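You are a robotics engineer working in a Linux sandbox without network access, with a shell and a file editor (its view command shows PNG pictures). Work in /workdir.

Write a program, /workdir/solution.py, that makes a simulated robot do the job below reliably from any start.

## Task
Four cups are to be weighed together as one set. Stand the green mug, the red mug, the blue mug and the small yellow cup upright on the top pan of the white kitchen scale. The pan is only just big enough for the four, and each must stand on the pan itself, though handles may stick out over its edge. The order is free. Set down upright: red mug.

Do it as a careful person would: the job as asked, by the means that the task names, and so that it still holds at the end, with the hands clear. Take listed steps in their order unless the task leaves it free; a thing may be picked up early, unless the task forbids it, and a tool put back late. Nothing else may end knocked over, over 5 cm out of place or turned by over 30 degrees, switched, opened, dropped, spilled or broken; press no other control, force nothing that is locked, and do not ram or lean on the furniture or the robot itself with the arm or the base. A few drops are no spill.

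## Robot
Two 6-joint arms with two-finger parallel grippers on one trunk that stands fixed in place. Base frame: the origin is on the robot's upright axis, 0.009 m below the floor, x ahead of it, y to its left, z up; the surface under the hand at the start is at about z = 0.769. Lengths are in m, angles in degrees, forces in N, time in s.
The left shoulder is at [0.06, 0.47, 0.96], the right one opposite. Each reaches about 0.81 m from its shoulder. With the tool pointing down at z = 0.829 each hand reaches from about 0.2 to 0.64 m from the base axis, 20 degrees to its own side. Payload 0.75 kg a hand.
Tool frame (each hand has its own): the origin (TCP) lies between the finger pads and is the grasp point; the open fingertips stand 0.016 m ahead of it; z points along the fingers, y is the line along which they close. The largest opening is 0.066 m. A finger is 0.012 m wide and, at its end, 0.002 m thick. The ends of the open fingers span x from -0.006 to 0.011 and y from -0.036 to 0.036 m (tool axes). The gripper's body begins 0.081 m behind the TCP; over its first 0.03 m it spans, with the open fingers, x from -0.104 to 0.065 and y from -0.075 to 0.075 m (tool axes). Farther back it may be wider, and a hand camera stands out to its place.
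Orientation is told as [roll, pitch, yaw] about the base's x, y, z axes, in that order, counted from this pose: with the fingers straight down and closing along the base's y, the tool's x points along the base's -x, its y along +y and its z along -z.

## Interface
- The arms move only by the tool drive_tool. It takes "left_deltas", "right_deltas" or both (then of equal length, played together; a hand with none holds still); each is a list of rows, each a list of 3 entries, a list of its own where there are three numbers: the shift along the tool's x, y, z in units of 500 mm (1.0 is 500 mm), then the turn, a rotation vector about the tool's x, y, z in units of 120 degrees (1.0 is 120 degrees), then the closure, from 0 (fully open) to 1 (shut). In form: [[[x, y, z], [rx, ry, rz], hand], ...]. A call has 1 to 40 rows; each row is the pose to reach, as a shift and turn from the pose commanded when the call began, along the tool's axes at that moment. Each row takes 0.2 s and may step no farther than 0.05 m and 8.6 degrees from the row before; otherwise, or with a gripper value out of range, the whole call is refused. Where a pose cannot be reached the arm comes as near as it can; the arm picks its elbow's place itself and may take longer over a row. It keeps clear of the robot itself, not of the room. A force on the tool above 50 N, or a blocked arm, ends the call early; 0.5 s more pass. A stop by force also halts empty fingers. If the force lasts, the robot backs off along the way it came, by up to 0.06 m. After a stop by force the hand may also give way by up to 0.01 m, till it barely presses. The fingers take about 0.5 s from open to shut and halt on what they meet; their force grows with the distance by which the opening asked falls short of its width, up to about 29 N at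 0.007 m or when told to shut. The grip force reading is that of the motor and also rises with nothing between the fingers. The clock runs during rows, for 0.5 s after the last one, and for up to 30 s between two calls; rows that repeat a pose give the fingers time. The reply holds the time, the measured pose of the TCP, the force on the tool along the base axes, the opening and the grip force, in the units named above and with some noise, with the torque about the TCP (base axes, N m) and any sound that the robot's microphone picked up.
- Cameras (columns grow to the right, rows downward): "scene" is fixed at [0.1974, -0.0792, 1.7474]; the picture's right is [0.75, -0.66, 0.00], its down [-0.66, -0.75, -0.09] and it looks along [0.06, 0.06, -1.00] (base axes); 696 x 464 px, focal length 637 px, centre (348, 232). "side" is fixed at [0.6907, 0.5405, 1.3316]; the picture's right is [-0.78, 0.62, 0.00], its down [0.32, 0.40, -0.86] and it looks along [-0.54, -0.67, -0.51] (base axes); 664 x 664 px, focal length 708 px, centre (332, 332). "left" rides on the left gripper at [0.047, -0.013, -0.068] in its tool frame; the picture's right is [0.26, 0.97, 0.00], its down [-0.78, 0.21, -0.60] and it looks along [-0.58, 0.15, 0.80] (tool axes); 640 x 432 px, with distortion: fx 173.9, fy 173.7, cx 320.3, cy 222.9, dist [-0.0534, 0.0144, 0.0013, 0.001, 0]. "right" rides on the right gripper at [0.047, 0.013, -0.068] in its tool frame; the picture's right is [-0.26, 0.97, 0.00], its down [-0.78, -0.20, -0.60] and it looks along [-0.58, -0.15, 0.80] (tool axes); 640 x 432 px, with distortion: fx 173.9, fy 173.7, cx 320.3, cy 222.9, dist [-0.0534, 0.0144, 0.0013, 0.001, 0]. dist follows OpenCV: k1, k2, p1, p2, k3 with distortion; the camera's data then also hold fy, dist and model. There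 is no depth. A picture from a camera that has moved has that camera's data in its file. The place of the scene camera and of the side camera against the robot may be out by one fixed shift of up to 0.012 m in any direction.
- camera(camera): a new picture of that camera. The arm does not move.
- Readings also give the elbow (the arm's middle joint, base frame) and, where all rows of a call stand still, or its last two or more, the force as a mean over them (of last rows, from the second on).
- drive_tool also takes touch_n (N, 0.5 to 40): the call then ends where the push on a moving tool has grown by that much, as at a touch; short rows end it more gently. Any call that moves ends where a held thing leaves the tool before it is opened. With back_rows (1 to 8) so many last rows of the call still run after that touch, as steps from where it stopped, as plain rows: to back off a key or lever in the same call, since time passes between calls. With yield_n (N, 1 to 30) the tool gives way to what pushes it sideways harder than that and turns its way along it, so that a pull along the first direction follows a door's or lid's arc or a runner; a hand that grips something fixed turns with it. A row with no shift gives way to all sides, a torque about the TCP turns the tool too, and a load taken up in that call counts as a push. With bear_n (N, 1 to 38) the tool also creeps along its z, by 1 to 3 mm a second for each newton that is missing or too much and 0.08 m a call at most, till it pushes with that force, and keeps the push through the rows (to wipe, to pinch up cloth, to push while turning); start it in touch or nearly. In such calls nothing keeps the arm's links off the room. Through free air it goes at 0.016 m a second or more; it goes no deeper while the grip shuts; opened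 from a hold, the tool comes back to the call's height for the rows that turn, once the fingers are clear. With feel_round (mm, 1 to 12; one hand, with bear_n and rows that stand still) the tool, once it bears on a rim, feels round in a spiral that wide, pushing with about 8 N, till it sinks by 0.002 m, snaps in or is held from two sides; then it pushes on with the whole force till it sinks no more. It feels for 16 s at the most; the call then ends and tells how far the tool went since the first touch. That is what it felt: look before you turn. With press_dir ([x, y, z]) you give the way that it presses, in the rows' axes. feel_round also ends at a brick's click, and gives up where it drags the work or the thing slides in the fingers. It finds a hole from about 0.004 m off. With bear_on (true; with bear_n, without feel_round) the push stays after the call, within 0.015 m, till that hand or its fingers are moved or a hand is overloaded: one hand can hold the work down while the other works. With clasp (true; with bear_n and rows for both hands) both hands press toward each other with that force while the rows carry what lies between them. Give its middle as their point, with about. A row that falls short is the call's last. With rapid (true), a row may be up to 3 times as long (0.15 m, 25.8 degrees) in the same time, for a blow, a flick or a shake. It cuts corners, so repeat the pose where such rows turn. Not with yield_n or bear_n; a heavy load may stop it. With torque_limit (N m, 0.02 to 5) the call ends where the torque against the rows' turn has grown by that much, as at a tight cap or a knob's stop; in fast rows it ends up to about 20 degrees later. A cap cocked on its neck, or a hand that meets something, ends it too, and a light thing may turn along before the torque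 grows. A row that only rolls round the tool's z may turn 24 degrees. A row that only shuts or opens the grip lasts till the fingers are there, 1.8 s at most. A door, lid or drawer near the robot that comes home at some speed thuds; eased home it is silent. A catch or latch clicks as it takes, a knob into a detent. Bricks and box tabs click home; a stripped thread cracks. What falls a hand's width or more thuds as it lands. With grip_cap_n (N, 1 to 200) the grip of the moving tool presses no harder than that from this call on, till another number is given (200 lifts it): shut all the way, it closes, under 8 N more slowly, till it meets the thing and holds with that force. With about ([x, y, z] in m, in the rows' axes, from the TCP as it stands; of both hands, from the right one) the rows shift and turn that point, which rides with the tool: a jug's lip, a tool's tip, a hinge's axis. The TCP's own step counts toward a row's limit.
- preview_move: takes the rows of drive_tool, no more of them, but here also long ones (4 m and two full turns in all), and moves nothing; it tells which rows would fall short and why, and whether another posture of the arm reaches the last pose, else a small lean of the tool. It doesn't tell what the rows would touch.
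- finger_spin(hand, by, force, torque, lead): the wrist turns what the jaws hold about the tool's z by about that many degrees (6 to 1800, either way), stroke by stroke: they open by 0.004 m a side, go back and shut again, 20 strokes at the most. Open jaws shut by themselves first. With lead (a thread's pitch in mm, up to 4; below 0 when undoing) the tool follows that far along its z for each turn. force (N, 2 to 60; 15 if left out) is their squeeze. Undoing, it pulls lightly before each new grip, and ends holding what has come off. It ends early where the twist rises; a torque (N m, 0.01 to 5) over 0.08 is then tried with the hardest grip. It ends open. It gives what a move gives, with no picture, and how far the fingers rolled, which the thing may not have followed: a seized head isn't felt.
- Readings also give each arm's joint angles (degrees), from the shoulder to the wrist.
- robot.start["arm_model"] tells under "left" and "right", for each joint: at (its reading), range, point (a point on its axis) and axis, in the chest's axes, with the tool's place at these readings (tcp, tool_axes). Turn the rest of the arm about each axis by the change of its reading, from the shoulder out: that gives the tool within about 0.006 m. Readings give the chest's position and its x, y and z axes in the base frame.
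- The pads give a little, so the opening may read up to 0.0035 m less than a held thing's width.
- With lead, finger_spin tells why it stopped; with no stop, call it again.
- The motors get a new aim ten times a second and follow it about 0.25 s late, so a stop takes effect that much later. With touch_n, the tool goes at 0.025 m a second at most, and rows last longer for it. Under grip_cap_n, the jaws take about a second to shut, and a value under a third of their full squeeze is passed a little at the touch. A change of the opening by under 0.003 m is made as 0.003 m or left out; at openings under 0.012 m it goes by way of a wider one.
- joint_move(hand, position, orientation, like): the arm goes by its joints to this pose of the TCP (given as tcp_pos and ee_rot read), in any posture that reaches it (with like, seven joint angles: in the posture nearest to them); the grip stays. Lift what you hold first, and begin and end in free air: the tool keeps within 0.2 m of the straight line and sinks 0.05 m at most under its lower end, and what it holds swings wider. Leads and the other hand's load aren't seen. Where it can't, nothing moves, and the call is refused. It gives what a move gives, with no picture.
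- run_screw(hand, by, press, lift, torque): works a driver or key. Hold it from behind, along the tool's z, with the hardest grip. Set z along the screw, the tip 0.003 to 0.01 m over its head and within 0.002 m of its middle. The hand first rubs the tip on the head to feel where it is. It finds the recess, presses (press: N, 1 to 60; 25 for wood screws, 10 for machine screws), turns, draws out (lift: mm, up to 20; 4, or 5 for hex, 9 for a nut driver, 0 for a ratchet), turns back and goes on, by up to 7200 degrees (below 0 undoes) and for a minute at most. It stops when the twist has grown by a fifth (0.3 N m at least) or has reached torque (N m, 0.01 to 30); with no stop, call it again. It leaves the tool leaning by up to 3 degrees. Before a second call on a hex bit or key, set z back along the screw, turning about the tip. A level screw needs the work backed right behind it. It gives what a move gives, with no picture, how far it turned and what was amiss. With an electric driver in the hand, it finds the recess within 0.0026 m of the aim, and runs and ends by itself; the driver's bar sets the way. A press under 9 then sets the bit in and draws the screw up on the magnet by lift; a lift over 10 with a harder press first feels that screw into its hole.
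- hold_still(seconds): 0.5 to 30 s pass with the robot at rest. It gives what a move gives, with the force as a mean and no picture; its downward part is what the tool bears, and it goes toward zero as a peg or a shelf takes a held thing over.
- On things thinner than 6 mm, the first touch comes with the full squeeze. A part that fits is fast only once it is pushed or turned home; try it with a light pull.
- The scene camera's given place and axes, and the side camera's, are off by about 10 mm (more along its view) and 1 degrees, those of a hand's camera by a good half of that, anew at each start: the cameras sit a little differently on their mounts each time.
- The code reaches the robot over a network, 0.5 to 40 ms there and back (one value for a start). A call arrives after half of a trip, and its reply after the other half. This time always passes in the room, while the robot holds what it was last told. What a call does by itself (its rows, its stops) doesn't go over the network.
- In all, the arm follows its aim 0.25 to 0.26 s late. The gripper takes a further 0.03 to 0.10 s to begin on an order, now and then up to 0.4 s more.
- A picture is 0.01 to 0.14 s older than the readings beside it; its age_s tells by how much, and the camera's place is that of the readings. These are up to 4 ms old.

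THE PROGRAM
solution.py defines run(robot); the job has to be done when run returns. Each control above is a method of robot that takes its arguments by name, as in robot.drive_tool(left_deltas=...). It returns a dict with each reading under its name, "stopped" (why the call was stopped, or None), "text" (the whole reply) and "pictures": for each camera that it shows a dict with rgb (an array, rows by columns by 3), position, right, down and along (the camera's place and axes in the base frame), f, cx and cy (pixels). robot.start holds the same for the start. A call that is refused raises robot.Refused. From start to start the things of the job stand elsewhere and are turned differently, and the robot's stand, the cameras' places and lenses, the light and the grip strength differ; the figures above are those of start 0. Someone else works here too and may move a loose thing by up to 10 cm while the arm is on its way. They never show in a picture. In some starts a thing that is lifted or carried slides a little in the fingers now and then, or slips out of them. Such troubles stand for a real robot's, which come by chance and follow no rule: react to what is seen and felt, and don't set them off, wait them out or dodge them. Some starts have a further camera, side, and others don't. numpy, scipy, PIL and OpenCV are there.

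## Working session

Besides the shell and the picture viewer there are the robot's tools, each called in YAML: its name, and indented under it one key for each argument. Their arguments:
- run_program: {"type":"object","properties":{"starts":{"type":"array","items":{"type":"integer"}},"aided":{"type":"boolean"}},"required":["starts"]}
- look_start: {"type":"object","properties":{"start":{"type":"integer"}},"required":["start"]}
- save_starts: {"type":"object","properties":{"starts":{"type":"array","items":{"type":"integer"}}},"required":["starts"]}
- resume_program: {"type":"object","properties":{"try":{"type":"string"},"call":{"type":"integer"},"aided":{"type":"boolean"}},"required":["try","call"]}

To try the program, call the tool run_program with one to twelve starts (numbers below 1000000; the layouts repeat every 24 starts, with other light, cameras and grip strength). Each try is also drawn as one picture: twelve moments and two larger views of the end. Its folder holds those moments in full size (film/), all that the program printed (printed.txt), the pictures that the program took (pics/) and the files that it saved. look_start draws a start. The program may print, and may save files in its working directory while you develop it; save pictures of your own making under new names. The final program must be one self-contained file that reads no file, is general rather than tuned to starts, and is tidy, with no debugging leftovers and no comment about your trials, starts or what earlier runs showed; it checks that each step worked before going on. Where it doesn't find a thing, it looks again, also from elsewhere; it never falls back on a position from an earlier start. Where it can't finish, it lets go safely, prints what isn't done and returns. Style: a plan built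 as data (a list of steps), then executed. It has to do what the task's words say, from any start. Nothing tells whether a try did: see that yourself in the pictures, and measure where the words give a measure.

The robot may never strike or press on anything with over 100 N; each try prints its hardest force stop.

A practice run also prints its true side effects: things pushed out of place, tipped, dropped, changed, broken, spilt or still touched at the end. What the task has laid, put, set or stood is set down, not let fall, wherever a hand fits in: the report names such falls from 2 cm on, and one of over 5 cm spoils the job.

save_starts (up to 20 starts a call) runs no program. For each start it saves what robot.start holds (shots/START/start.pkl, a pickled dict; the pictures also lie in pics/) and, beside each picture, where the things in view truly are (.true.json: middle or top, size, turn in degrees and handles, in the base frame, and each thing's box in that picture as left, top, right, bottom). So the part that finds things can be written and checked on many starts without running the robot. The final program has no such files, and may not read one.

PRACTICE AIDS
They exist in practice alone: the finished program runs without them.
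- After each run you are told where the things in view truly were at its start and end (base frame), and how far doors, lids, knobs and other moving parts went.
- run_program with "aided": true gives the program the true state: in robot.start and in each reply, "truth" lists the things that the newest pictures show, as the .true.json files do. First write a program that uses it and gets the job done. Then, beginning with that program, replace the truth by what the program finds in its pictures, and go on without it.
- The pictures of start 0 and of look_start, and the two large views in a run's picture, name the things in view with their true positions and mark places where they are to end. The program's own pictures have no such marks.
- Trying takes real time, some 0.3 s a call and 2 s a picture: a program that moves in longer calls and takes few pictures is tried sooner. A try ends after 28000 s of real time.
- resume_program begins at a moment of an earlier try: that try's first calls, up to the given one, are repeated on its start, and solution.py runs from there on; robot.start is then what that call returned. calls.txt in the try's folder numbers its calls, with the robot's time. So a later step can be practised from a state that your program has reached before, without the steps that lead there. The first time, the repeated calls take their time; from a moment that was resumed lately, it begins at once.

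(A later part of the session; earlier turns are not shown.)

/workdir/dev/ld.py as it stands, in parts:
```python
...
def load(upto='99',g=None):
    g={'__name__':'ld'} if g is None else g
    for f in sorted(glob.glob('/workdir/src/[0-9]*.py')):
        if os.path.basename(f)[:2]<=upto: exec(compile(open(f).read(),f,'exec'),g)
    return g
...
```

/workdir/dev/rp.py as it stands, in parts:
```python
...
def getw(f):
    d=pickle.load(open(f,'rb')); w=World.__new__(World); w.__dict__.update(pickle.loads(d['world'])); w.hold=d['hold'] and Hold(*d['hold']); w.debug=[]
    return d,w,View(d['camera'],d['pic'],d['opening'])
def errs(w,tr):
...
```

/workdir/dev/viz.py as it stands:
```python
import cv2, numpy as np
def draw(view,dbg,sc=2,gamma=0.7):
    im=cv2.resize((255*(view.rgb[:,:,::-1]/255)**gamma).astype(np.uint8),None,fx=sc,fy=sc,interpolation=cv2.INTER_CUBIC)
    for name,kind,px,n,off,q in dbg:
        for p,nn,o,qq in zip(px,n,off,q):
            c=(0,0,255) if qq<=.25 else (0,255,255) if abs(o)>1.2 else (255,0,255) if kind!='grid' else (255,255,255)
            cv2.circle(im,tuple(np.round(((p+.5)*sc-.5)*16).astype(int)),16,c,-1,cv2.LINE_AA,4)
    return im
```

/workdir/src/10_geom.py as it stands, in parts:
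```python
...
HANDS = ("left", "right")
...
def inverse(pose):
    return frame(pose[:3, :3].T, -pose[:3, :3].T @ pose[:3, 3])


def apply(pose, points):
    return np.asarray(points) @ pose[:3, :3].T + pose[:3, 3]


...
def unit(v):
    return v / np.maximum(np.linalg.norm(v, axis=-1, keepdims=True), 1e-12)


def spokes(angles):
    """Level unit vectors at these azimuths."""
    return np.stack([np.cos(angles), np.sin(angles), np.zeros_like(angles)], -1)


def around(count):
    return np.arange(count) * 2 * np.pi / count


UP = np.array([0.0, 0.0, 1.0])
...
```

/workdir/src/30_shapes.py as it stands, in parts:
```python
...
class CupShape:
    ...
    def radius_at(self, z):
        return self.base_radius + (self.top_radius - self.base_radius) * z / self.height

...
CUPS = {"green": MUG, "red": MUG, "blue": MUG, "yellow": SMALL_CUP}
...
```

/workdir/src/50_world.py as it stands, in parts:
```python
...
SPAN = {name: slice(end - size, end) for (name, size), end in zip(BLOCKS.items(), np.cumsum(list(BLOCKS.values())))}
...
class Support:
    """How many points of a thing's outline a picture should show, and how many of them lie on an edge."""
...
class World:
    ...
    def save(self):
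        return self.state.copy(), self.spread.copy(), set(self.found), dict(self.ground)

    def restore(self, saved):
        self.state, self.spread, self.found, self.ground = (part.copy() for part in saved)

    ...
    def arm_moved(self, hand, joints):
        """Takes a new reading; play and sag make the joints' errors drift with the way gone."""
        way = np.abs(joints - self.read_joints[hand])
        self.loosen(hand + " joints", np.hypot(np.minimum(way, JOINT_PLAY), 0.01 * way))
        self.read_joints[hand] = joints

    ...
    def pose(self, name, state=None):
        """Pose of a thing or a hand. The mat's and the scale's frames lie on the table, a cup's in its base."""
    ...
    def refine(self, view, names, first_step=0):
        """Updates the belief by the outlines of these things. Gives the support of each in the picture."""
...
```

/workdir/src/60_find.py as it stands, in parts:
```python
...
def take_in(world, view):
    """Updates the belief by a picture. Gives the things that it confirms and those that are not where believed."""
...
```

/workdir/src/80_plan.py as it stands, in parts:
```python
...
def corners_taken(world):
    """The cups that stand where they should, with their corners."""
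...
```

```bash
cd /workdir && cat src/70_arm*; cat dev/rp.py dev/ed.py dev/sm.py; ls runs | tail -30; tail -60 runs/010_start14/trace.txt | cut -c1-220
```

```text
# ----------------------------------------------------------------------------------------------
# Driving an arm. Its joints stick, so each is aimed past its goal by as much as it will trail.
# ----------------------------------------------------------------------------------------------

ROW_SHIFT, ROW_TURN, ROWS_PER_CALL = 0.045, 8 * DEG, 40
QUICK, CAREFUL, GENTLE = (0.035, 7 * DEG), (0.016, 5 * DEG), (0.004, 1.5 * DEG)     # shift and turn per row
LEAST_TRAVEL = 0.03 * DEG
LEAST_BEND = 8 * DEG


def trailing(hand, joints, loaded):
    """How far each joint comes to rest from its aim: after turning up (first row), and after turning down."""
    pose = tool_pose(hand, joints)
    reach = np.linalg.norm((pose[:3, 3] - HAND_LENGTH * pose[:3, 2] - SHOULDER[hand])[:2])
    sag = 1.0 * reach * loaded
    return DEG * np.array([[-0.15, -0.6 + 1.8 * reach + sag, 0.05, -0.17, -0.2, -0.17],
                           [0.15, 5.3 * reach + sag, 0.77, 0.17, 0.2, 0.17]])


def rows_needed(a, b, pace):
    step = inverse(a) @ b
    return max(np.linalg.norm(step[:3, 3]) / pace[0], np.linalg.norm(vector_of(step[:3, :3])) / pace[1])


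def eased(count):
    """Shares of a way that start and end slowly."""
    return 0.5 - 0.5 * np.cos(np.pi * np.arange(1, count + 1) / count)


class Arm:
    def __init__(self, robot, world, hand):
        self.robot, self.world, self.hand = robot, world, hand
        self.reply = robot.start
        self.aim, self.aim_known = self.joints, False
        self.closure = 0.0
        self.trims = {loaded: np.zeros((2, 6)) for loaded in (False, True)}     # learnt additions to the trailing

    @property
    def joints(self):
        return self.world.read_joints[self.hand]

    @property
    def pose(self):
        return self.world.tool(self.hand)

    @property
    def opening(self):
        return self.reply[self.hand + "_opening"]

    @property
    def loaded(self):
        hold = self.world.hold
        return hold is not None and hold.hand == self.hand and CUPS[hold.cup].is_mug

    def trailing(self, joints):
        return trailing(self.hand, joints, self.loaded) + self.trims[self.loaded]

    def take_reply(self, reply):
        self.reply = reply
        self.world.arm_moved(self.hand, joints_for(self.hand, read_pose(reply, self.hand)))
        why = reply["stopped"] or next((key for key in reply if "out of reach" in key), None)
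        if why:
            self.aim, self.aim_known = self.joints - self.trailing(self.joints).mean(0), False
            if "now the measured one" in why:
                self.aim = self.joints
            if "left the tool" in why and self.world.hold:
                self.world.let_go(0.015)
            raise Trouble(f"the {self.hand} arm stopped: {why}")

    def send(self, aims):
        """Drives through these joint aims, with rows put in where a step would be too long."""
        rows, last = [], self.aim
        for aim in aims:
            parts = 1 + int(rows_needed(tool_pose(self.hand, last), tool_pose(self.hand, aim), (ROW_SHIFT, ROW_TURN)))
            rows += list(np.linspace(last, aim, parts + 1)[1:])
            last = aim
        for first in range(0, len(rows), ROWS_PER_CALL):
            batch, back = rows[first:first + ROWS_PER_CALL], inverse(tool_pose(self.hand, self.aim))
            steps = [back @ tool_pose(self.hand, aim) for aim in batch]
            deltas = [[(step[:3, 3] / 0.5).tolist(), (vector_of(step[:3, :3]) / (120 * DEG)).tolist(), self.closure]
                      for step in steps]
            self.aim = batch[-1]
            self.take_reply(self.robot.drive_tool(**{self.hand + "_deltas": deltas}))

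    def follow_joints(self, path, free=True):
        """Goes through these joint readings. In free air, what is missed at the end trims the next moves."""
        path = np.vstack([self.joints, path])
        moving = np.ptp(path, axis=0) > LEAST_TRAVEL
        falling = (np.diff(path, axis=0) < 0).astype(int)
        falling = np.vstack([falling[0], falling])
        aims = [np.where(moving, joints - self.trailing(joints)[way, range(6)], self.aim)
                for joints, way in zip(path, falling)]
        self.send(aims + aims[-1:])
        miss = self.joints - path[-1]
        if free:
            self.trims[self.loaded][falling[-1], range(6)] += moving * np.clip(0.8 * miss, -0.5 * DEG, 0.5 * DEG)
        if np.abs(miss).max() > 4 * DEG:
            self.aim, self.aim_known = self.joints - self.trailing(self.joints).mean(0), False
            raise Trouble(f"the {self.hand} arm did not get where it was sent")

    def readings_for(self, poses):
        """The joint readings at which the tool truly has these poses."""
        return joints_for(self.hand, np.asarray(poses), LEAST_BEND) - self.world[self.hand + " joints"]

    def follow(self, poses, free=True):
        path = self.readings_for(poses)
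        if np.abs(np.diff(np.vstack([self.joints, path]), axis=0)).max() > 60 * DEG:
            raise Trouble(f"the {self.hand} wrist cannot turn that far")
        self.follow_joints(path, free)

    def move(self, goal, pace, free=True):
        """Takes the tool straight to a true pose."""
        start = self.pose
        self.follow([blend(start, goal, share) for share in eased(2 + int(1.5 * rows_needed(start, goal, pace)))], free)

    def swing(self, joints):
        """Goes by the joints to other joint readings; both ends must be high over the table."""
        poses = [tool_pose(self.hand, q) for q in np.linspace(self.joints, joints, 9)]
        count = 2 + int(1.3 * sum(rows_needed(a, b, QUICK) for a, b in zip(poses, poses[1:])))
        self.follow_joints(self.joints + eased(count)[:, None] * (joints - self.joints))

    def regain_aim(self):
        """In free air, makes sure of the pose that the rows count from."""
        if not self.aim_known:
            pose = tool_pose(self.hand, self.aim)
            rot = pose[:3, :3] @ FINGERS_DOWN
            angles = np.array([np.arctan2(rot[2, 1], rot[2, 2]), -np.arcsin(rot[2, 0]), np.arctan2(rot[1, 0], rot[0, 0])])
            self.take_reply(self.robot.joint_move(hand=self.hand, position=pose[:3, 3].tolist(),
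                                                  orientation=(angles / DEG).tolist(),
                                                  like=list(self.reply[self.hand + "_joint angles"])))
            self.aim_known = True

    def set_opening(self, opening):
        self.closure = float(1 - opening / FULL_OPENING)
        self.send([self.aim] * 3)
"""replay logged looks: rp.py 'runs/008*' [-v]"""
import sys; sys.path.insert(0,'dev')
from ld import *
from viz import draw
load('60',globals())
np.set_printoptions(linewidth=200,precision=1,suppress=True)
def getw(f):
    d=pickle.load(open(f,'rb')); w=World.__new__(World); w.__dict__.update(pickle.loads(d['world'])); w.hold=d['hold'] and Hold(*d['hold']); w.debug=[]
    return d,w,View(d['camera'],d['pic'],d['opening'])
def errs(w,tr):
    sc=[t for t in tr if t['name']=='kitchen scale pan']; out={}
    if not sc or 'scale' not in w.found: return out
    for c in CUPS:
        nm={'yellow':'weighing cup','blue':'rinsing mug'}.get(c,'mug'); rel=[]
        if c not in w.found: continue
        for t in tr:
            if t['name']==nm:
                a=np.radians(t['yaw']); p=np.array(t['centre'][:2])-(0.018*np.array([np.cos(a),np.sin(a)]) if 'mug' in nm else 0)
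                rel.append((np.append(rot_z(-np.radians(sc[0]['yaw']))[:2,:2]@(p-sc[0]['top'][:2]),t['foot_top_z'][0]-sc[0]['top'][2]),t))
        P=inverse(w.pose('scale'))@w.pose(c); me=apply(P,CUPS[c].height/2*UP)-[0,.018,.021]; me[2]=P[2,3]-.021-CUPS[c].base_radius*.9*np.sin(tilt_of(P))
        if rel:
            p,t=min(rel,key=lambda r:np.linalg.norm(r[0]-me)); out[c]=(1e3*(me-p),tilt_of(P)/DEG-t['tilt'])
    return out
def one(f):
    d,w,v=getw(f); t=time.time(); conf,miss=take_in(w,v)[:2]; t=time.time()-t
    w2=w.save(); sup=w.refine(v,w.found); res={}
    for name,kind,px,n,off,q in w.debug:
        g=(q>.25)&(abs(off)<2.5)
        if name in CUPS and g.sum()>5: res.setdefault((name,kind),[]).append(off[g].mean())
    w.restore(w2)
    return f,d['camera'],w.hold and w.hold.cup,conf,miss,{k:(s.matched,s.expected) for k,s in sup.items()},errs(w,d['truth']),t,res
if __name__=='__main__':
    from multiprocessing import Pool
    fs=sorted(glob.glob(sys.argv[1]+'/v*.pkl'))
    R=Pool(2).map(one,fs,8); pickle.dump(R,open('/tmp/rp.pkl','wb'))
    print(len(R),'looks; mean time',round(np.mean([r[7] for r in R]),2))
    for c in CUPS:
        E=np.array([[*r[6][c][0],r[6][c][1],r[5][c][0]/r[5][c][1]*100] for r in R if r[2]==c and r[1]!='scene' and c in r[6] and c in r[3]])
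        print(c,len(E),'mean',E.mean(0),'sd',E.std(0),'max',abs(E).max(0),'min support',E[:,4].min().round())
    for r in R:
        bad={c:(e[0].round(1).tolist(),round(e[1],1)) for c,e in r[6].items() if c==r[2] and r[1]!='scene' and (abs(e[0]).max()>5 or abs(e[1])>3)}
        if bad or (r[4]-{'mat'} and '-m' in sys.argv): print(r[0][5:],r[1],'held',r[2],'miss',{k:r[5].get(k) for k in r[4]},bad)
    if '-r' in sys.argv:
        res={}
        for r in R:
            if r[1]!='scene' and r[2]:
                for k,v in r[8].items():
                    if k[0]==r[2]: res.setdefault(k,[]).extend(v)
        for k,v in sorted(res.items()): print(k,len(v),round(np.mean(v),2),round(np.std(v),2))
def sub(f,a,b):
    s=open(f).read(); assert s.count(a)==1,(f,a,s.count(a)); open(f,'w').write(s.replace(a,b))
def between(f,a,b,new):
    s=open(f).read(); i=s.index(a); j=s.index(b,i) if b else len(s); open(f,'w').write(s[:i]+new+s[j:])
"""summary of runs from the traces: sm.py 'runs/009*'"""
import re,glob,sys,pickle,numpy as np
sys.path.insert(0,'dev')
for d in sorted(glob.glob(sys.argv[1]),key=lambda d:(d.split('_')[0],int(d.split('start')[1]))):
    try: L=open(d+'/trace.txt').read().split('\n')
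    except OSError: continue
    fs=sorted(glob.glob(d+'/v*.pkl')); tr=pickle.load(open(fs[-1],'rb'))['truth'] or []
    seen={}
    for f in fs:
        for t in pickle.load(open(f,'rb'))['truth'] or []:
            if t['name']=='kitchen scale pan': sc=t
    out=[]
    for t in tr:
        if 'mug' in t['name'] or t['name']=='weighing cup':
            a=np.radians(t['yaw']); p=np.array(t['centre'][:2])-(0.018*np.array([np.cos(a),np.sin(a)]) if 'mug' in t['name'] else 0)-sc['top'][:2]
            a=np.radians(sc['yaw']); out.append(f"({1e3*(p[0]*np.cos(a)+p[1]*np.sin(a)):.0f},{1e3*(-p[0]*np.sin(a)+p[1]*np.cos(a)):.0f},{1e3*(t['foot_top_z'][0]-sc['top'][2]):.0f}|{t['tilt']}){t['name'][0]}")
    ops=[float(m[1]) for l,n in zip(L,L[1:]) if l.startswith('lift') for m in [re.search(r'op=(\S+)',n)] if m]
    print(d[5:],len(fs),'looks',' '.join(out),'op',[round(o*1e3,1) for o in ops],'cost',[l.split()[-1] for l in L if l.startswith('approach')])
004_start2
005_start14
006_start12
006_start17
006_start4
007_start0
008_start1
008_start2
008_start3
008_start4
008_start5
008_start6
009_start0
009_start1
009_start3
009_start5
009_start7
009_start8
010_start10
010_start11
010_start12
010_start13
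010_start14
010_start15
010_start16
010_start17
010_start18
010_start19
010_start20
010_start9
lift yellow 2 left 0.0
  mv l n5 dq=[-0.9 -3.  -2.8 -1.6  7.5  3.2] miss=[0.04, 0.14, 0.07, -0.31, -0.03, 0.19] [-0.5  0.7 -1.9] op=0.0035 t=264.7
  v66 l [m104:1.0 s21:1.0 y69:1.0] miss= dT=[1.2 0.2 0.4] held=[-0.2  0.8 -0.7  3.3  0.2 -0.4] tilt=0.8 sc=[-146.     6.9   14.8] true=[-145.    6.   12.] 1
carry yellow 2 left 0.0
  v67 s [b157:0.9 g145:0.8 m481:0.9 r130:0.9 s171:0.9 y90:0.7] miss= held=[-0.2  0.8 -0.7  3.3  0.2 -0.4] tilt=0.8 sc=[-146.2    6.8   14.8] true=[-145.    6.   12.] 1
  mv l n9 dq=[ 7.9  0.2 -1.   1.3  4.4 -7.7] miss=[-0.01, -0.03, 0.36, 0.25, -0.44, -0.25] [-0.4  0.4 -1.2] op=0.0035 t=269.6
  v68 l [b85:0.8 m126:0.9 r7:1.0 s47:1.0 y70:1.0] miss= dT=[ 1.2  0.3 -1.3] held=[-0.2  0.7 -0.7  3.7 -0.1 -0.1] tilt=0.6 sc=[-69.4  54.2  13.7] true=[-70.  54.  12.] 1
  mv l n13 dq=[ 2.3  4.2 -8.5 -3.1  3.4  5.1] miss=[-0.1, 0.31, -0.39, 0.12, 0.65, -0.28] [-0.2  0.3 -1.1] op=0.0035 t=273.5
  v69 l [b64:0.9 m123:1.0 r22:1.0 s53:1.0 y70:1.0] miss= dT=[0.  0.  0.1] held=[-0.2  0.6 -0.6  3.8 -0.2 -0.2] tilt=0.4 sc=[-41.   42.   14.8] true=[-41.  42.  14.] 0
set_down yellow 2 left 0.0
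  mv l n4 dq=[ 0.1  0.5  0.6  0.  -1.4 -0.1] miss=[-0.05, -0.2, -0.07, -0.26, 0.09, -0.19] [-0.6 -0.8  2. ] op=0.0035 t=275.6
  v70 l [b63:0.7 m135:1.0 r10:1.0 s53:1.0 y70:1.0] miss= dT=[-0.3 -0.3 -0.1] held=[-0.2  0.6 -0.6  3.9 -0.3 -0.2] tilt=0.3 sc=[-41.7  40.3  10.1] true=[-42.  40.   9.] 0
  mv l n6 dq=[ 0.   1.2  0.4  0.7 -1.4 -1. ] miss=[0.01, -0.05, -0.31, 0.03, 0.08, -0.04] [ 1.  -1.4  2.2] op=0.0035 t=279.7
  v71 l [b80:0.4 m139:1.0 r16:0.0 s51:1.0 y70:1.0] miss=rb dT=[0.3 0.  0.1] held=[-0.3  0.6 -0.6  4.  -0.4 -0.3] tilt=0.8 sc=[-39.9  38.7   0.8] true=[-40.  39.  -1.] 1
release yellow 2 left 0.0
  v72 l [b15:1.0 g52:0.4 m120:0.9 s70:1.0 y74:0.9] miss=g dT=[-0.3  0.6 -0.1]
  mv l n12 dq=[ 0.  -8.7 -8.1 -5.3 15.4  8.6] miss=[0.09, 0.01, -0.28, -0.4, 0.22, 0.55] [ 0.1 -0.3  1. ] op=0.0403 t=291.2
  v73 l [b83:1.0 g95:0.7 m240:0.8 r56:1.0 s66:1.0 y81:0.9] miss= dT=[0.7 1.1 0.8]
check yellow 2 left 0.0
survey
  mv l n26 dq=[ 85.3 -46.5  26.  -22.4  36.5  67.7] miss=[-0.16, -0.08, -0.06, 0.3, -0.16, -0.05] [0.3 0.5 0.7] op=0.0403 t=297.7
  v74 s [b157:1.0 g127:0.8 m475:0.9 r130:1.0 s172:1.0 y89:0.9] miss=
TROUBLE the yellow cup does not stand in its corner
stand_down
survey
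  v75 s [b157:1.0 g127:0.8 m486:1.0 r129:1.0 s172:1.0 y89:0.9] miss=
approach yellow 2 left 0.0
  mv l n27 dq=[-84.5  45.8 -23.9  20.8 -41.  -66.8] miss=[0.06, 0.13, -0.15, -0.09, 0.06, -0.05] [ 0.5 -0.1 -0.4] op=0.0403 t=305.0
  v76 l [b87:1.0 g97:0.7 m260:0.8 r53:1.0 s67:1.0 y80:1.0] miss= dT=[-0.4 -0.2  0. ]
  mv l n8 dq=[ -0.    5.    6.1   3.5 -10.4  -5.3] miss=[-0.2, 0.0, -0.28, 0.01, 0.34, 0.02] [-1.  -1.3  1.4] op=0.0403 t=309.1
  v77 l [b51:0.9 g40:0.8 m161:1.0 s77:1.0 y90:1.0] miss= dT=[-0.4 -0.9 -0.1]
grip yellow 2 left 0.0
  mv l n5 dq=[ 0.2  3.4  2.5  2.6 -5.5 -3.7] miss=[0.07, 0.08, -0.04, -0.25, 0.09, 0.62] [ 0.   0.5 -0.9] op=0.0403 t=311.4
  v78 l [b14:1.0 g54:0.4 m117:0.9 s66:1.0 y75:1.0] miss= dT=[-0.3 -0.2 -0.2]
  v79 l [b82:0.4 m134:1.0 r19:0.1 s51:1.0 y64:1.0] miss=rb dT=[-0.   0.3  0.2] held=[-0.2  0.7 -0.4  2.7  0.2 -1.1] tilt=2.9 sc=[-38.7  34.2   2.3] true=[-39.  35.  -2.] 4
lift yellow 2 left 0.0
  mv l n3 dq=[-0.7 -0.  -3.6 -0.4  6.   1.9] miss=[-0.21, 0.07, 0.73, -0.14, 0.08, -0.33] [-4.1  2.6 -5. ] op=0.0029 t=319.5
  v80 l [b65:0.7 m138:1.0 r9:1.0 s56:1.0 y65:1.0] miss= dT=[0.5 0.4 0.1] held=[-0.2  0.9 -0.3  3.7 -0.  -1.1] tilt=0.4 sc=[-42.2  37.2  11.5] true=[-42.  37.  10.] 1
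carry yellow 2 left 0.0
  v81 s [b157:0.9 g127:0.8 m485:0.8 r129:0.9 s172:0.9 y96:0.5] miss= held=[-0.2  0.9 -0.3  3.7 -0.  -1.1] tilt=0.4 sc=[-42.3  37.2  11.5] true=[-42.  37.  10.] 1
  mv l n4 dq=[ 0.2 -0.8  0.5  0.1  0.5  0.4] miss=[0.04, -0.05, 0.41, 0.29, -0.16, 0.4] [-0.1  1.8 -1.5] op=0.0029 t=324.9
  v82 l [b63:0.8 m133:1.0 r19:0.9 s54:1.0 y70:1.0] miss= dT=[0.2 0.3 0.1] held=[-0.2  1.  -0.2  4.4 -0.2 -1.3] tilt=0.4 sc=[-41.1  43.6  14.7] true=[-41.  43.  13.] 1
set_down yellow 2 left 0.0
  mv l n4 dq=[-0.2  1.2 -0.8 -0.1  0.2 -0.8] miss=[0.03, -0.19, -0.25, -0.24, 0.03, -0.58] [ 0.6 -1.4  2.9] op=0.0029 t=327.0
  v83 l [b62:0.7 m129:1.0 r13:1.0 s53:1.0 y70:1.0] miss= dT=[-0.2 -0.1 -0.2] held=[-0.1  1.  -0.1  4.7 -0.3 -1.3] tilt=1.0 sc=[-40.4  39.4  11.5] true=[-40.  39.  10.] 1
  mv l n3 dq=[-0.   0.4 -0.1 -0.   0.5  0.8] miss=[-0.03, 0.01, -0.14, -0.2, -0.03, 0.01] [-0.3 -1.1  0.5] op=0.0026 t=330.3
  v84 l [b62:0.8 m135:1.0 r12:0.8 s54:1.0 y70:1.0] miss= dT=[ 0.  -0.1  0.1] held=[-0.1  1.1 -0.1  4.8 -0.4 -1.3] tilt=0.3 sc=[-41.3  40.3   9. ] true=[-41.  40.   8.] 1
  mv l n6 dq=[-0.   1.1  0.4  0.6 -1.3 -0.9] miss=[-0.0, -0.21, 0.03, 0.25, -0.34, -0.41] [ 0.9 -1.3  2.3] op=0.0026 t=332.8
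  v85 l [b80:0.4 m134:1.0 r14:0.0 s52:1.0 y70:1.0] miss= dT=[ 0.1 -0.1 -0. ] held=[-0.   1.1 -0.   4.9 -0.5 -1.3] tilt=1.1 sc=[-40.   38.7   0.7] true=[-40.  39.  -1.] 1
release yellow 2 left 0.0
  v86 l [b17:1.0 g55:0.4 m124:0.9 s59:1.0 y82:1.0] miss=g dT=[-0.2 -0.1 -0.2]
  mv l n12 dq=[ 0.  -8.7 -8.3 -5.  15.5  8.4] miss=[0.02, -0.09, 0.21, -0.28, -0.14, 0.35] [-0.8  0.1 -0.6] op=0.0397 t=342.5
  v87 l [b94:1.0 g91:0.6 m250:0.8 r63:1.0 s67:1.0 y90:0.9] miss= dT=[0.4 1.  1.4]
check yellow 2 left 0.0
survey
  mv l n26 dq=[ 85.3 -47.1  26.8 -22.1  35.7  65.5] miss=[-0.15, 0.34, -0.38, 0.4, 0.05, 0.05] [1.3 1.4 0.4] op=0.0397 t=350.5
  v88 s [b157:0.9 g129:0.8 m475:0.9 r129:0.9 s168:1.0 y99:0.9] miss=
stand_down
survey
  v89 s [b157:0.9 g129:0.8 m483:1.0 r129:1.0 s171:1.0 y99:0.9] miss=
```

```bash
cd /workdir && export OMP_NUM_THREADS=1 && cat dev/ld.py && cat > /tmp/a.py <<'E'
import sys; sys.path.insert(0,'dev')
from rp import *
load('90',globals())
for i in range(71,77):
    d,w,v=getw(f'runs/010_start14/v{i:03d}.pkl')
    for tag in ('pre','post'):
        P=inverse(w.pose('scale'))@w.pose('yellow')
        print(i,tag,1e3*(P[:3,3]-[0,.018,.021]),w.ground['yellow'],np.sqrt(np.diag(w.spread)[SPAN['yellow']])*1e3, corners_taken(w), errs(w,d['truth']).get('yellow'))
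        if tag=='pre': take_in(w,v)
E
python3 /tmp/a.py
```

```text
import glob, pickle, json, os, sys, time
def load(upto='99',g=None):
    g={'__name__':'ld'} if g is None else g
    for f in sorted(glob.glob('/workdir/src/[0-9]*.py')):
        if os.path.basename(f)[:2]<=upto: exec(compile(open(f).read(),f,'exec'),g)
    return g
def truth(s):
    th={}
    for f in glob.glob(f'/workdir/shots/{s}/pics/*.true.json'):
        for t in json.load(open(f))['things']: th[(t['name'],tuple(t.get('centre',t.get('top'))))]=t
    return list(th.values())
def layout(tr):
    """true places from a truth list (red/green told apart by side of the scale, at the start)"""
    import numpy as np
    out={}
    for t in tr:
        n=t['name']
        if n=='kitchen scale pan':
            a=np.radians(t['yaw']); out['scale']=np.array([t['top'][0]+0.018*np.sin(a),t['top'][1]-0.018*np.cos(a),a]); out['table']=t['top'][2]-0.021
    for t in tr:
        n=t['name']
        if n=='kitchen scale': out['scale']=np.array([*t['centre'][:2],np.radians(t['yaw'])])
    sc=out['scale']; c,s=np.cos(sc[2]),np.sin(sc[2])
    out['mat']=np.array([sc[0]+.135*c-.01*s,sc[1]+.135*s+.01*c,sc[2]])
    for t in tr:
        n=t['name']
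        if n=='weighing cup': out['yellow']=np.array([*t['centre'][:2],0.])
        if 'mug' in n:
            a=np.radians(t['yaw']); p=np.array(t['centre'][:2])-0.018*np.array([np.cos(a),np.sin(a)])
            k='blue' if n!='mug' else 'green' if (p-sc[:2])@[-s,c]>0 else 'red'
            out[k]=np.array([*p,a])
    return out
71 pre [-40.4  38.8   0.6] 0.0 [ 1.1  1.2 53.7] {'green': 0, 'red': 1, 'blue': 3} (array([-0.5,  0. ,  1.3]), np.float64(-0.4169903747880722))
71 post [-39.9  38.7   0.8] 0.0 [ 1.2  1.2 53.8] {'green': 0, 'red': 1, 'blue': 3} (array([-0.1, -0. ,  1.5]), np.float64(-0.2237782944441148))
72 pre [-40.2  39.4   0. ] 0.021 [ 2.   2.  52.4] {'green': 0, 'red': 1, 'blue': 3, 'yellow': 2} (array([-1.2,  4.4,  0. ]), np.float64(0.0))
72 post [-38.8  35.2   0. ] 0.021 [ 0.8  0.8 52.4] {'green': 0, 'red': 1, 'blue': 3, 'yellow': 2} (array([0.2, 0.2, 0. ]), np.float64(0.0))
73 pre [-38.8  35.2   0. ] 0.021 [ 0.8  0.8 52.4] {'green': 0, 'red': 1, 'blue': 3, 'yellow': 2} (array([0.2, 0.2, 0. ]), np.float64(0.0))
73 post [-38.7  34.9   0. ] 0.021 [ 0.8  0.8 52.4] {'green': 0, 'red': 1, 'blue': 3} (array([ 0.3, -0.1,  0. ]), np.float64(0.0))
74 pre [-38.7  34.9   0. ] 0.021 [ 0.8  0.8 52.4] {'green': 0, 'red': 1, 'blue': 3} (array([ 0.3, -0.1,  0. ]), np.float64(0.0))
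74 post [-38.5  34.7   0. ] 0.021 [ 0.8  0.8 52.4] {'green': 0, 'red': 1, 'blue': 3} (array([ 0.5, -0.3,  0. ]), np.float64(0.0))
75 pre [-38.5  34.7   0. ] 0.021 [ 0.8  0.8 52.4] {'green': 0, 'red': 1, 'blue': 3} (array([ 0.5, -0.3,  0. ]), np.float64(0.0))
75 post [-38.4  34.5   0. ] 0.021 [ 0.8  0.8 52.5] {'green': 0, 'red': 1, 'blue': 3} (array([ 0.6, -0.5,  0. ]), np.float64(0.0))
76 pre [-38.4  34.5   0. ] 0.021 [ 0.8  0.8 52.5] {'green': 0, 'red': 1, 'blue': 3} (array([ 0.6, -0.5,  0. ]), np.float64(0.0))
76 post [-38.2  34.4   0. ] 0.021 [ 0.8  0.8 52.5] {'green': 0, 'red': 1, 'blue': 3} (array([ 0.8, -0.6,  0. ]), np.float64(0.0))
```

```bash
cd /workdir && export OMP_NUM_THREADS=1 && cat > dev/rs.py <<'E'
"""sequential replay of the held stretches: rs.py 'runs/010*' [python statement to patch]"""
import sys; sys.path.insert(0,'dev')
from rp import *
if len(sys.argv)>2: exec(sys.argv[2])
def stretches(run):
    fs=sorted(glob.glob(run+'/v*.pkl')); H=[pickle.load(open(f,'rb'))['hold'] for f in fs]; out=[]
    for i,h in enumerate(H):
        if h and not H[i-1]:
            j=i
            while j<len(H) and H[j]: j+=1
            out.append(fs[i:j])
    return out
def seq(fs):
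    out=[]; w=None
    for f in fs:
        d,w0,v=getw(f)
        if v.camera=='scene': continue
        if w is None: w=w0
        else:
            for h in HANDS: w.arm_moved(h,w0.read_joints[h])
        conf,miss=take_in(w,v); c=w.hold.cup
        eye=apply(inverse(w.pose(c)),w.eye(v)[:3,3]); sh=CUPS[c]; radial=spokes(around(90)); normal = radial * np.cos(sh.taper) - UP * np.sin(sh.taper)
        fr=(unit(eye - sh.radius_at(sh.height / 2) * radial - sh.height / 2 * UP) * normal).sum(1).max()
        e=errs(w,d['truth']).get(c)
        w2=w.save(); sup=w.refine(v,w.found).get(c,Support()); w.restore(w2)
        out.append((f,c,c in conf,fr,e,sup.share,sup.expected))
    return out
if __name__=='__main__':
    from multiprocessing import Pool
    S=[s for r in sorted(sum((glob.glob(p) for p in sys.argv[1].split(',')),[])) for s in stretches(r)]
    R=Pool(2).map(seq,S,1); pickle.dump(R,open('/tmp/rs.pkl','wb'))
    for c in CUPS:
        E=np.array([[*r[4][0],r[4][1]] for s in R for r in s if r[1]==c and r[4] and r[2]])
        if len(E): print(c,len(E),'unconfirmed',sum(not r[2] for s in R for r in s if r[1]==c),'mean',E.mean(0),'sd',E.std(0),'max',abs(E).max(0))
    for s in R:
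        E=np.array([[*r[4][0],r[4][1]] for r in s if r[4]])
        if len(E) and (abs(E).max()>3 or not all(r[2] for r in s)) or '-a' in sys.argv: print(s[0][0][5:],s[0][1],f'fr {s[0][3]:.2f}',abs(E).max(0),'sup',' '.join(f'{r[5]:.1f}' for r in s))
E
time python3 dev/rs.py 'runs/009*,runs/010*' 'pass' -a
```

```text
green 159 unconfirmed 0 mean [ 0.1 -0.3  0.8 -0.1] sd [1.6 0.8 1.7 0.9] max [ 9.4  3.4 11.1  5.3]
red 151 unconfirmed 0 mean [ 0.  -0.5  1.1 -0.2] sd [1.1 0.8 1.1 0.6] max [6.4 2.6 5.9 3. ]
blue 126 unconfirmed 0 mean [-0.  -0.1  0.6 -0. ] sd [0.8 0.7 0.7 0.5] max [2.4 2.  3.  2.3]
yellow 137 unconfirmed 0 mean [ 0.  -0.2  0.9 -0.2] sd [0.7 0.7 0.8 0.6] max [2.  2.5 3.8 2.5]
009_start0/v006.pkl red fr 0.35 [1.1 1.3 3.1 0.9] sup 1.0 0.9 1.0 1.0 1.0 1.0 1.0 0.9 1.0 1.0
009_start0/v025.pkl yellow fr 0.54 [0.6 1.1 0.9 0.8] sup 1.0 1.0 1.0 1.0 1.0 1.0 1.0
009_start0/v043.pkl blue fr 0.08 [1.2 1.7 1.5 0.8] sup 0.9 1.0 0.9 0.9 0.9 1.0
009_start0/v058.pkl green fr 0.38 [5.5 0.7 0.8 1. ] sup 0.9 0.9 0.9 0.8 0.8 0.8 0.8
009_start1/v009.pkl green fr 0.21 [1.  0.9 1.7 0.5] sup 0.6 0.9 0.8 0.8 0.8 0.8 0.8
009_start1/v025.pkl red fr 0.32 [0.6 0.4 1.3 0.9] sup 1.0 0.9 1.0 1.0 1.0 1.0 1.0
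009_start1/v042.pkl yellow fr 0.38 [1.5 0.5 1.2 0.8] sup 1.0 1.0 1.0 1.0 1.0 0.9 0.9 1.0 0.9 1.0
009_start1/v059.pkl blue fr 0.20 [0.9 1.1 1.4 0.4] sup 0.8 0.8 0.8 0.8 0.8 0.8 0.8
009_start3/v010.pkl red fr 0.46 [2.3 1.  3.4 1. ] sup 0.9 1.0 1.0 1.0 1.0 1.0 1.0 1.0 1.0 1.0 1.0
009_start3/v030.pkl green fr 0.44 [1.7 1.8 4.8 0.9] sup 0.9 0.9 0.9 1.0 0.9 0.9 1.0 1.0 0.9 0.9 0.9
009_start3/v049.pkl blue fr 0.47 [2.4 0.9 2.3 0.7] sup 0.8 1.0 1.0 0.9 0.9 0.9 0.9
009_start3/v063.pkl yellow fr 0.52 [1.9 1.8 2.6 1.2] sup 1.0 1.0 1.0 1.0 1.0 1.0
009_start5/v006.pkl red fr 0.27 [2.7 1.5 1.4 0.5] sup 1.0 1.0 0.9 1.0 1.0 1.0 1.0
009_start5/v020.pkl green fr 0.41 [2.3 1.6 1.2 0.9] sup 0.8 0.9 1.0 1.0 0.9 0.9 0.9 0.9
009_start5/v035.pkl blue fr 0.30 [0.2 1.5 1.1 0.9] sup 0.9 0.8 0.9 0.9 0.9 0.9
009_start5/v050.pkl yellow fr 0.33 [1.5 2.2 0.8 0.7] sup 1.0 1.0 1.0 1.0 1.0 1.0 1.0
009_start7/v006.pkl yellow fr 0.48 [1.1 1.4 1.5 0.8] sup 1.0 1.0 1.0 1.0 1.0 1.0 1.0 1.0
009_start7/v021.pkl red fr 0.32 [2.6 1.  0.6 0.7] sup 1.0 1.0 0.9 0.9 1.0 1.0 1.0
009_start7/v035.pkl green fr 0.32 [1.3 1.  0.7 0.7] sup 0.9 0.9 0.9 1.0 1.0 1.0 1.0
009_start7/v049.pkl blue fr 0.38 [1.  1.1 0.3 0.5] sup 1.0 1.0 1.0 0.9 0.9 1.0
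009_start8/v006.pkl green fr 0.43 [0.7 0.5 0.5 0.7] sup 1.0 0.9 1.0 1.0 1.0 1.0 1.0
009_start8/v021.pkl red fr 0.34 [0.6 2.  1.  0.8] sup 1.0 1.0 0.9 1.0 1.0 0.9 0.9
009_start8/v036.pkl yellow fr 0.38 [1.3 1.2 0.7 0.8] sup 1.0 1.0 1.0 1.0 1.0 1.0 1.0
009_start8/v053.pkl blue fr 0.25 [0.8 0.8 1.4 0.9] sup 0.8 0.7 0.8 0.8 1.0 0.9 0.9
010_start10/v006.pkl blue fr 0.57 [0.7 1.1 1.7 2.3] sup 0.8 0.8 0.9 1.0 1.0 0.9 1.0 0.9
010_start10/v025.pkl yellow fr 0.41 [0.7 0.8 1.4 1.1] sup 1.0 1.0 1.0 1.0 1.0 1.0 1.0 0.9
010_start10/v040.pkl red fr 0.36 [0.5 1.1 2.7 0.9] sup 1.0 1.0 1.0 0.9 0.9 1.0 0.9 1.0 0.9 1.0 0.9
010_start10/v058.pkl green fr 0.39 [9.4 1.  1.7 0.8] sup 1.0 1.0 1.0 1.0 1.0 1.0 1.0 1.0 1.0
010_start11/v006.pkl yellow fr 0.41 [1.1 1.8 1.  0.7] sup 0.9 1.0 1.0 1.0 1.0 1.0 1.0 1.0 1.0
010_start11/v022.pkl blue fr 0.40 [1.3 0.9 0.9 0.6] sup 0.9 0.9 1.0 1.0 1.0 0.9
010_start11/v039.pkl red fr 0.43 [5.  2.5 2.9 1.1] sup 1.0 0.9 1.0 1.0 1.0 1.0 1.0
010_start11/v055.pkl green fr 0.39 [8.6 1.1 1.3 0.5] sup 1.0 1.0 1.0 0.9 0.9 0.8 0.8
010_start12/v006.pkl green fr 0.34 [6.  1.6 4.7 4.2] sup 0.5 0.9 0.9 0.9 0.9 0.9 0.9 0.9 0.9 0.9
010_start12/v024.pkl red fr 0.41 [0.8 0.9 1.7 0.9] sup 0.9 1.0 0.9 0.9 0.9 0.9 0.9
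010_start12/v038.pkl yellow fr 0.61 [1.  1.1 2.  1. ] sup 1.0 1.0 1.0 1.0 1.0 1.0 1.0 1.0
010_start12/v053.pkl blue fr 0.32 [0.7 0.6 1.9 0.9] sup 0.8 0.8 0.8 0.8 0.8 0.9 0.9 0.9 0.9
010_start13/v006.pkl yellow fr 0.60 [1.  1.1 1.  0.5] sup 0.9 1.0 1.0 1.0 1.0 1.0 1.0
010_start13/v021.pkl red fr 0.40 [1.1 0.8 1.1 0.7] sup 1.0 1.0 1.0 0.9 0.9 0.9 0.9 0.9 0.9 0.9 0.9
010_start13/v039.pkl green fr 0.43 [2.1 0.9 1.  0.6] sup 0.9 0.9 0.8 0.9 0.9 0.9 0.9 0.9 0.9
010_start13/v055.pkl blue fr 0.31 [0.8 0.9 1.1 0.6] sup 0.8 0.9 0.9 1.0 0.9 0.9
010_start14/v006.pkl red fr 0.49 [0.5 0.6 2.2 0.9] sup 0.9 0.9 1.0 0.9 0.9 0.9 0.9 0.9 0.9 0.9
010_start14/v027.pkl green fr 0.40 [1.4 1.7 1.4 1. ] sup 0.9 0.9 1.0 1.0 0.9 0.9 1.0
010_start14/v041.pkl blue fr 0.49 [1.7 0.9 3.  0.3] sup 1.0 1.0 0.9 1.0 1.0 1.0
010_start14/v052.pkl blue fr 0.49 [2.  0.9 1.2 0.9] sup 1.0 1.0 1.0 1.0 0.9 1.0
010_start14/v065.pkl yellow fr 0.43 [1.2 1.1 2.6 0.5] sup 1.0 1.0 1.0 1.0 1.0 1.0
010_start14/v079.pkl yellow fr 0.41 [0.5 0.8 3.  1.1] sup 1.0 1.0 1.0 1.0 1.0 1.0
010_start15/v008.pkl green fr 0.35 [1.6 0.9 1.3 0.6] sup 0.9 0.8 1.0 1.0 1.0 1.0 1.0 1.0 1.0 0.9
010_start15/v027.pkl blue fr 0.60 [1.8 0.6 2.  0.6] sup 0.9 1.0 0.9 0.9 0.9 0.9 0.9
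010_start15/v042.pkl yellow fr 0.58 [0.7 1.3 1.8 0.6] sup 1.0 1.0 1.0 1.0 1.0 1.0 1.0
010_start15/v057.pkl red fr 0.21 [0.9 0.8 2.4 0.8] sup 0.8 0.8 0.8 0.9 0.9 0.9 0.9 0.9
010_start16/v006.pkl blue fr 0.34 [1.  0.6 2.  0.5] sup 0.7 1.0 0.9 0.9 0.9 0.9
010_start16/v023.pkl yellow fr 0.48 [2.  0.6 2.3 1.8] sup 0.9 1.0 1.0 1.0 1.0 1.0 1.0
010_start16/v037.pkl red fr 0.34 [1.2 0.8 2.1 0.6] sup 1.0 1.0 1.0 0.9 1.0 1.0 0.9 0.9
010_start16/v052.pkl green fr 0.31 [0.4 0.8 1.  0.4] sup 1.0 1.0 1.0 1.0 1.0 1.0 1.0
010_start17/v008.pkl red fr 0.40 [1.3 0.8 5.9 0.9] sup 0.9 1.0 1.0 1.0 1.0 1.0 1.0 1.0 1.0
010_start17/v024.pkl green fr 0.49 [0.9 0.5 1.1 0.5] sup 1.0 1.0 0.9 1.0 1.0 1.0 1.0
010_start17/v038.pkl blue fr 0.30 [1.3 1.2 1.7 0.7] sup 0.9 0.9 1.0 1.0 1.0 1.0 1.0
010_start17/v053.pkl yellow fr 0.48 [1.4 1.1 1.6 0.8] sup 0.9 0.9 1.0 0.9 1.0 1.0
010_start18/v006.pkl green fr 0.43 [1.4 3.4 2.1 0.9] sup 0.8 1.0 1.0 1.0 0.9 0.9
010_start18/v017.pkl green fr 0.44 [0.9 2.8 1.4 1. ] sup 0.9 1.0 1.0 1.0 1.0 1.0 1.0 1.0 1.0 1.0
010_start18/v035.pkl red fr 0.46 [1.6 2.6 5.2 0.9] sup 1.0 1.0 0.9 0.9 0.9 0.9 0.9 0.9 0.9 0.9
010_start18/v052.pkl yellow fr 0.51 [1.4 1.5 1.2 0.7] sup 1.0 1.0 1.0 0.9 0.9 0.9
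010_start18/v066.pkl blue fr 0.33 [1.7 2.  1.4 0.6] sup 0.9 0.9 0.8 0.7 0.8 0.8 0.9
010_start19/v006.pkl red fr 0.47 [6.4 1.5 4.1 3. ] sup 0.7 0.7 0.9 1.0 1.0 0.9 0.9
010_start19/v023.pkl green fr 0.38 [1.  0.9 2.3 0.8] sup 1.0 0.9 0.9 1.0 1.0 1.0 1.0 1.0
010_start19/v038.pkl blue fr 0.39 [1.4 1.4 2.1 0.8] sup 0.9 0.9 0.9 0.9 0.8 0.8
010_start19/v051.pkl yellow fr 0.65 [0.7 1.6 1.8 1. ] sup 1.0 1.0 1.0 1.0 1.0 1.0
010_start20/v006.pkl green fr 0.29 [ 5.2  1.8 11.1  5.3] sup 0.5 0.7 0.8 0.8 0.8 0.7 0.7
010_start20/v018.pkl green fr 0.31 [4.1 1.6 2.5 0.7] sup 0.8 0.8 1.0 0.9 0.9 1.0 0.9
010_start20/v032.pkl blue fr 0.42 [1.7 2.  1.5 0.7] sup 0.8 0.9 0.9 0.9 0.9 0.9
010_start20/v045.pkl yellow fr 0.61 [1.1 2.5 3.8 2.5] sup 0.8 0.9 0.8 1.0 1.0 1.0 1.0
010_start20/v061.pkl red fr 0.41 [1.9 2.6 2.4 0.8] sup 1.0 1.0 1.0 1.0 0.9 0.9 0.9
010_start9/v006.pkl red fr 0.37 [4.1 0.9 2.5 1.8] sup 0.9 1.0 1.0 0.9 0.9 0.9 0.9
010_start9/v020.pkl green fr 0.25 [0.8 1.5 2.  0.6] sup 0.8 0.8 1.0 0.9 0.9 0.9 0.9 0.9
010_start9/v038.pkl blue fr 0.25 [1.5 1.4 1.1 0.5] sup 0.9 0.9 0.9 0.9 0.8 0.8 0.9
010_start9/v054.pkl yellow fr 0.53 [0.6 1.1 2.1 1.3] sup 1.0 1.0 1.0 1.0 1.0 1.0 1.0 1.0 1.0
real	3m18.463s
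user	6m20.278s
sys	0m1.314s
```

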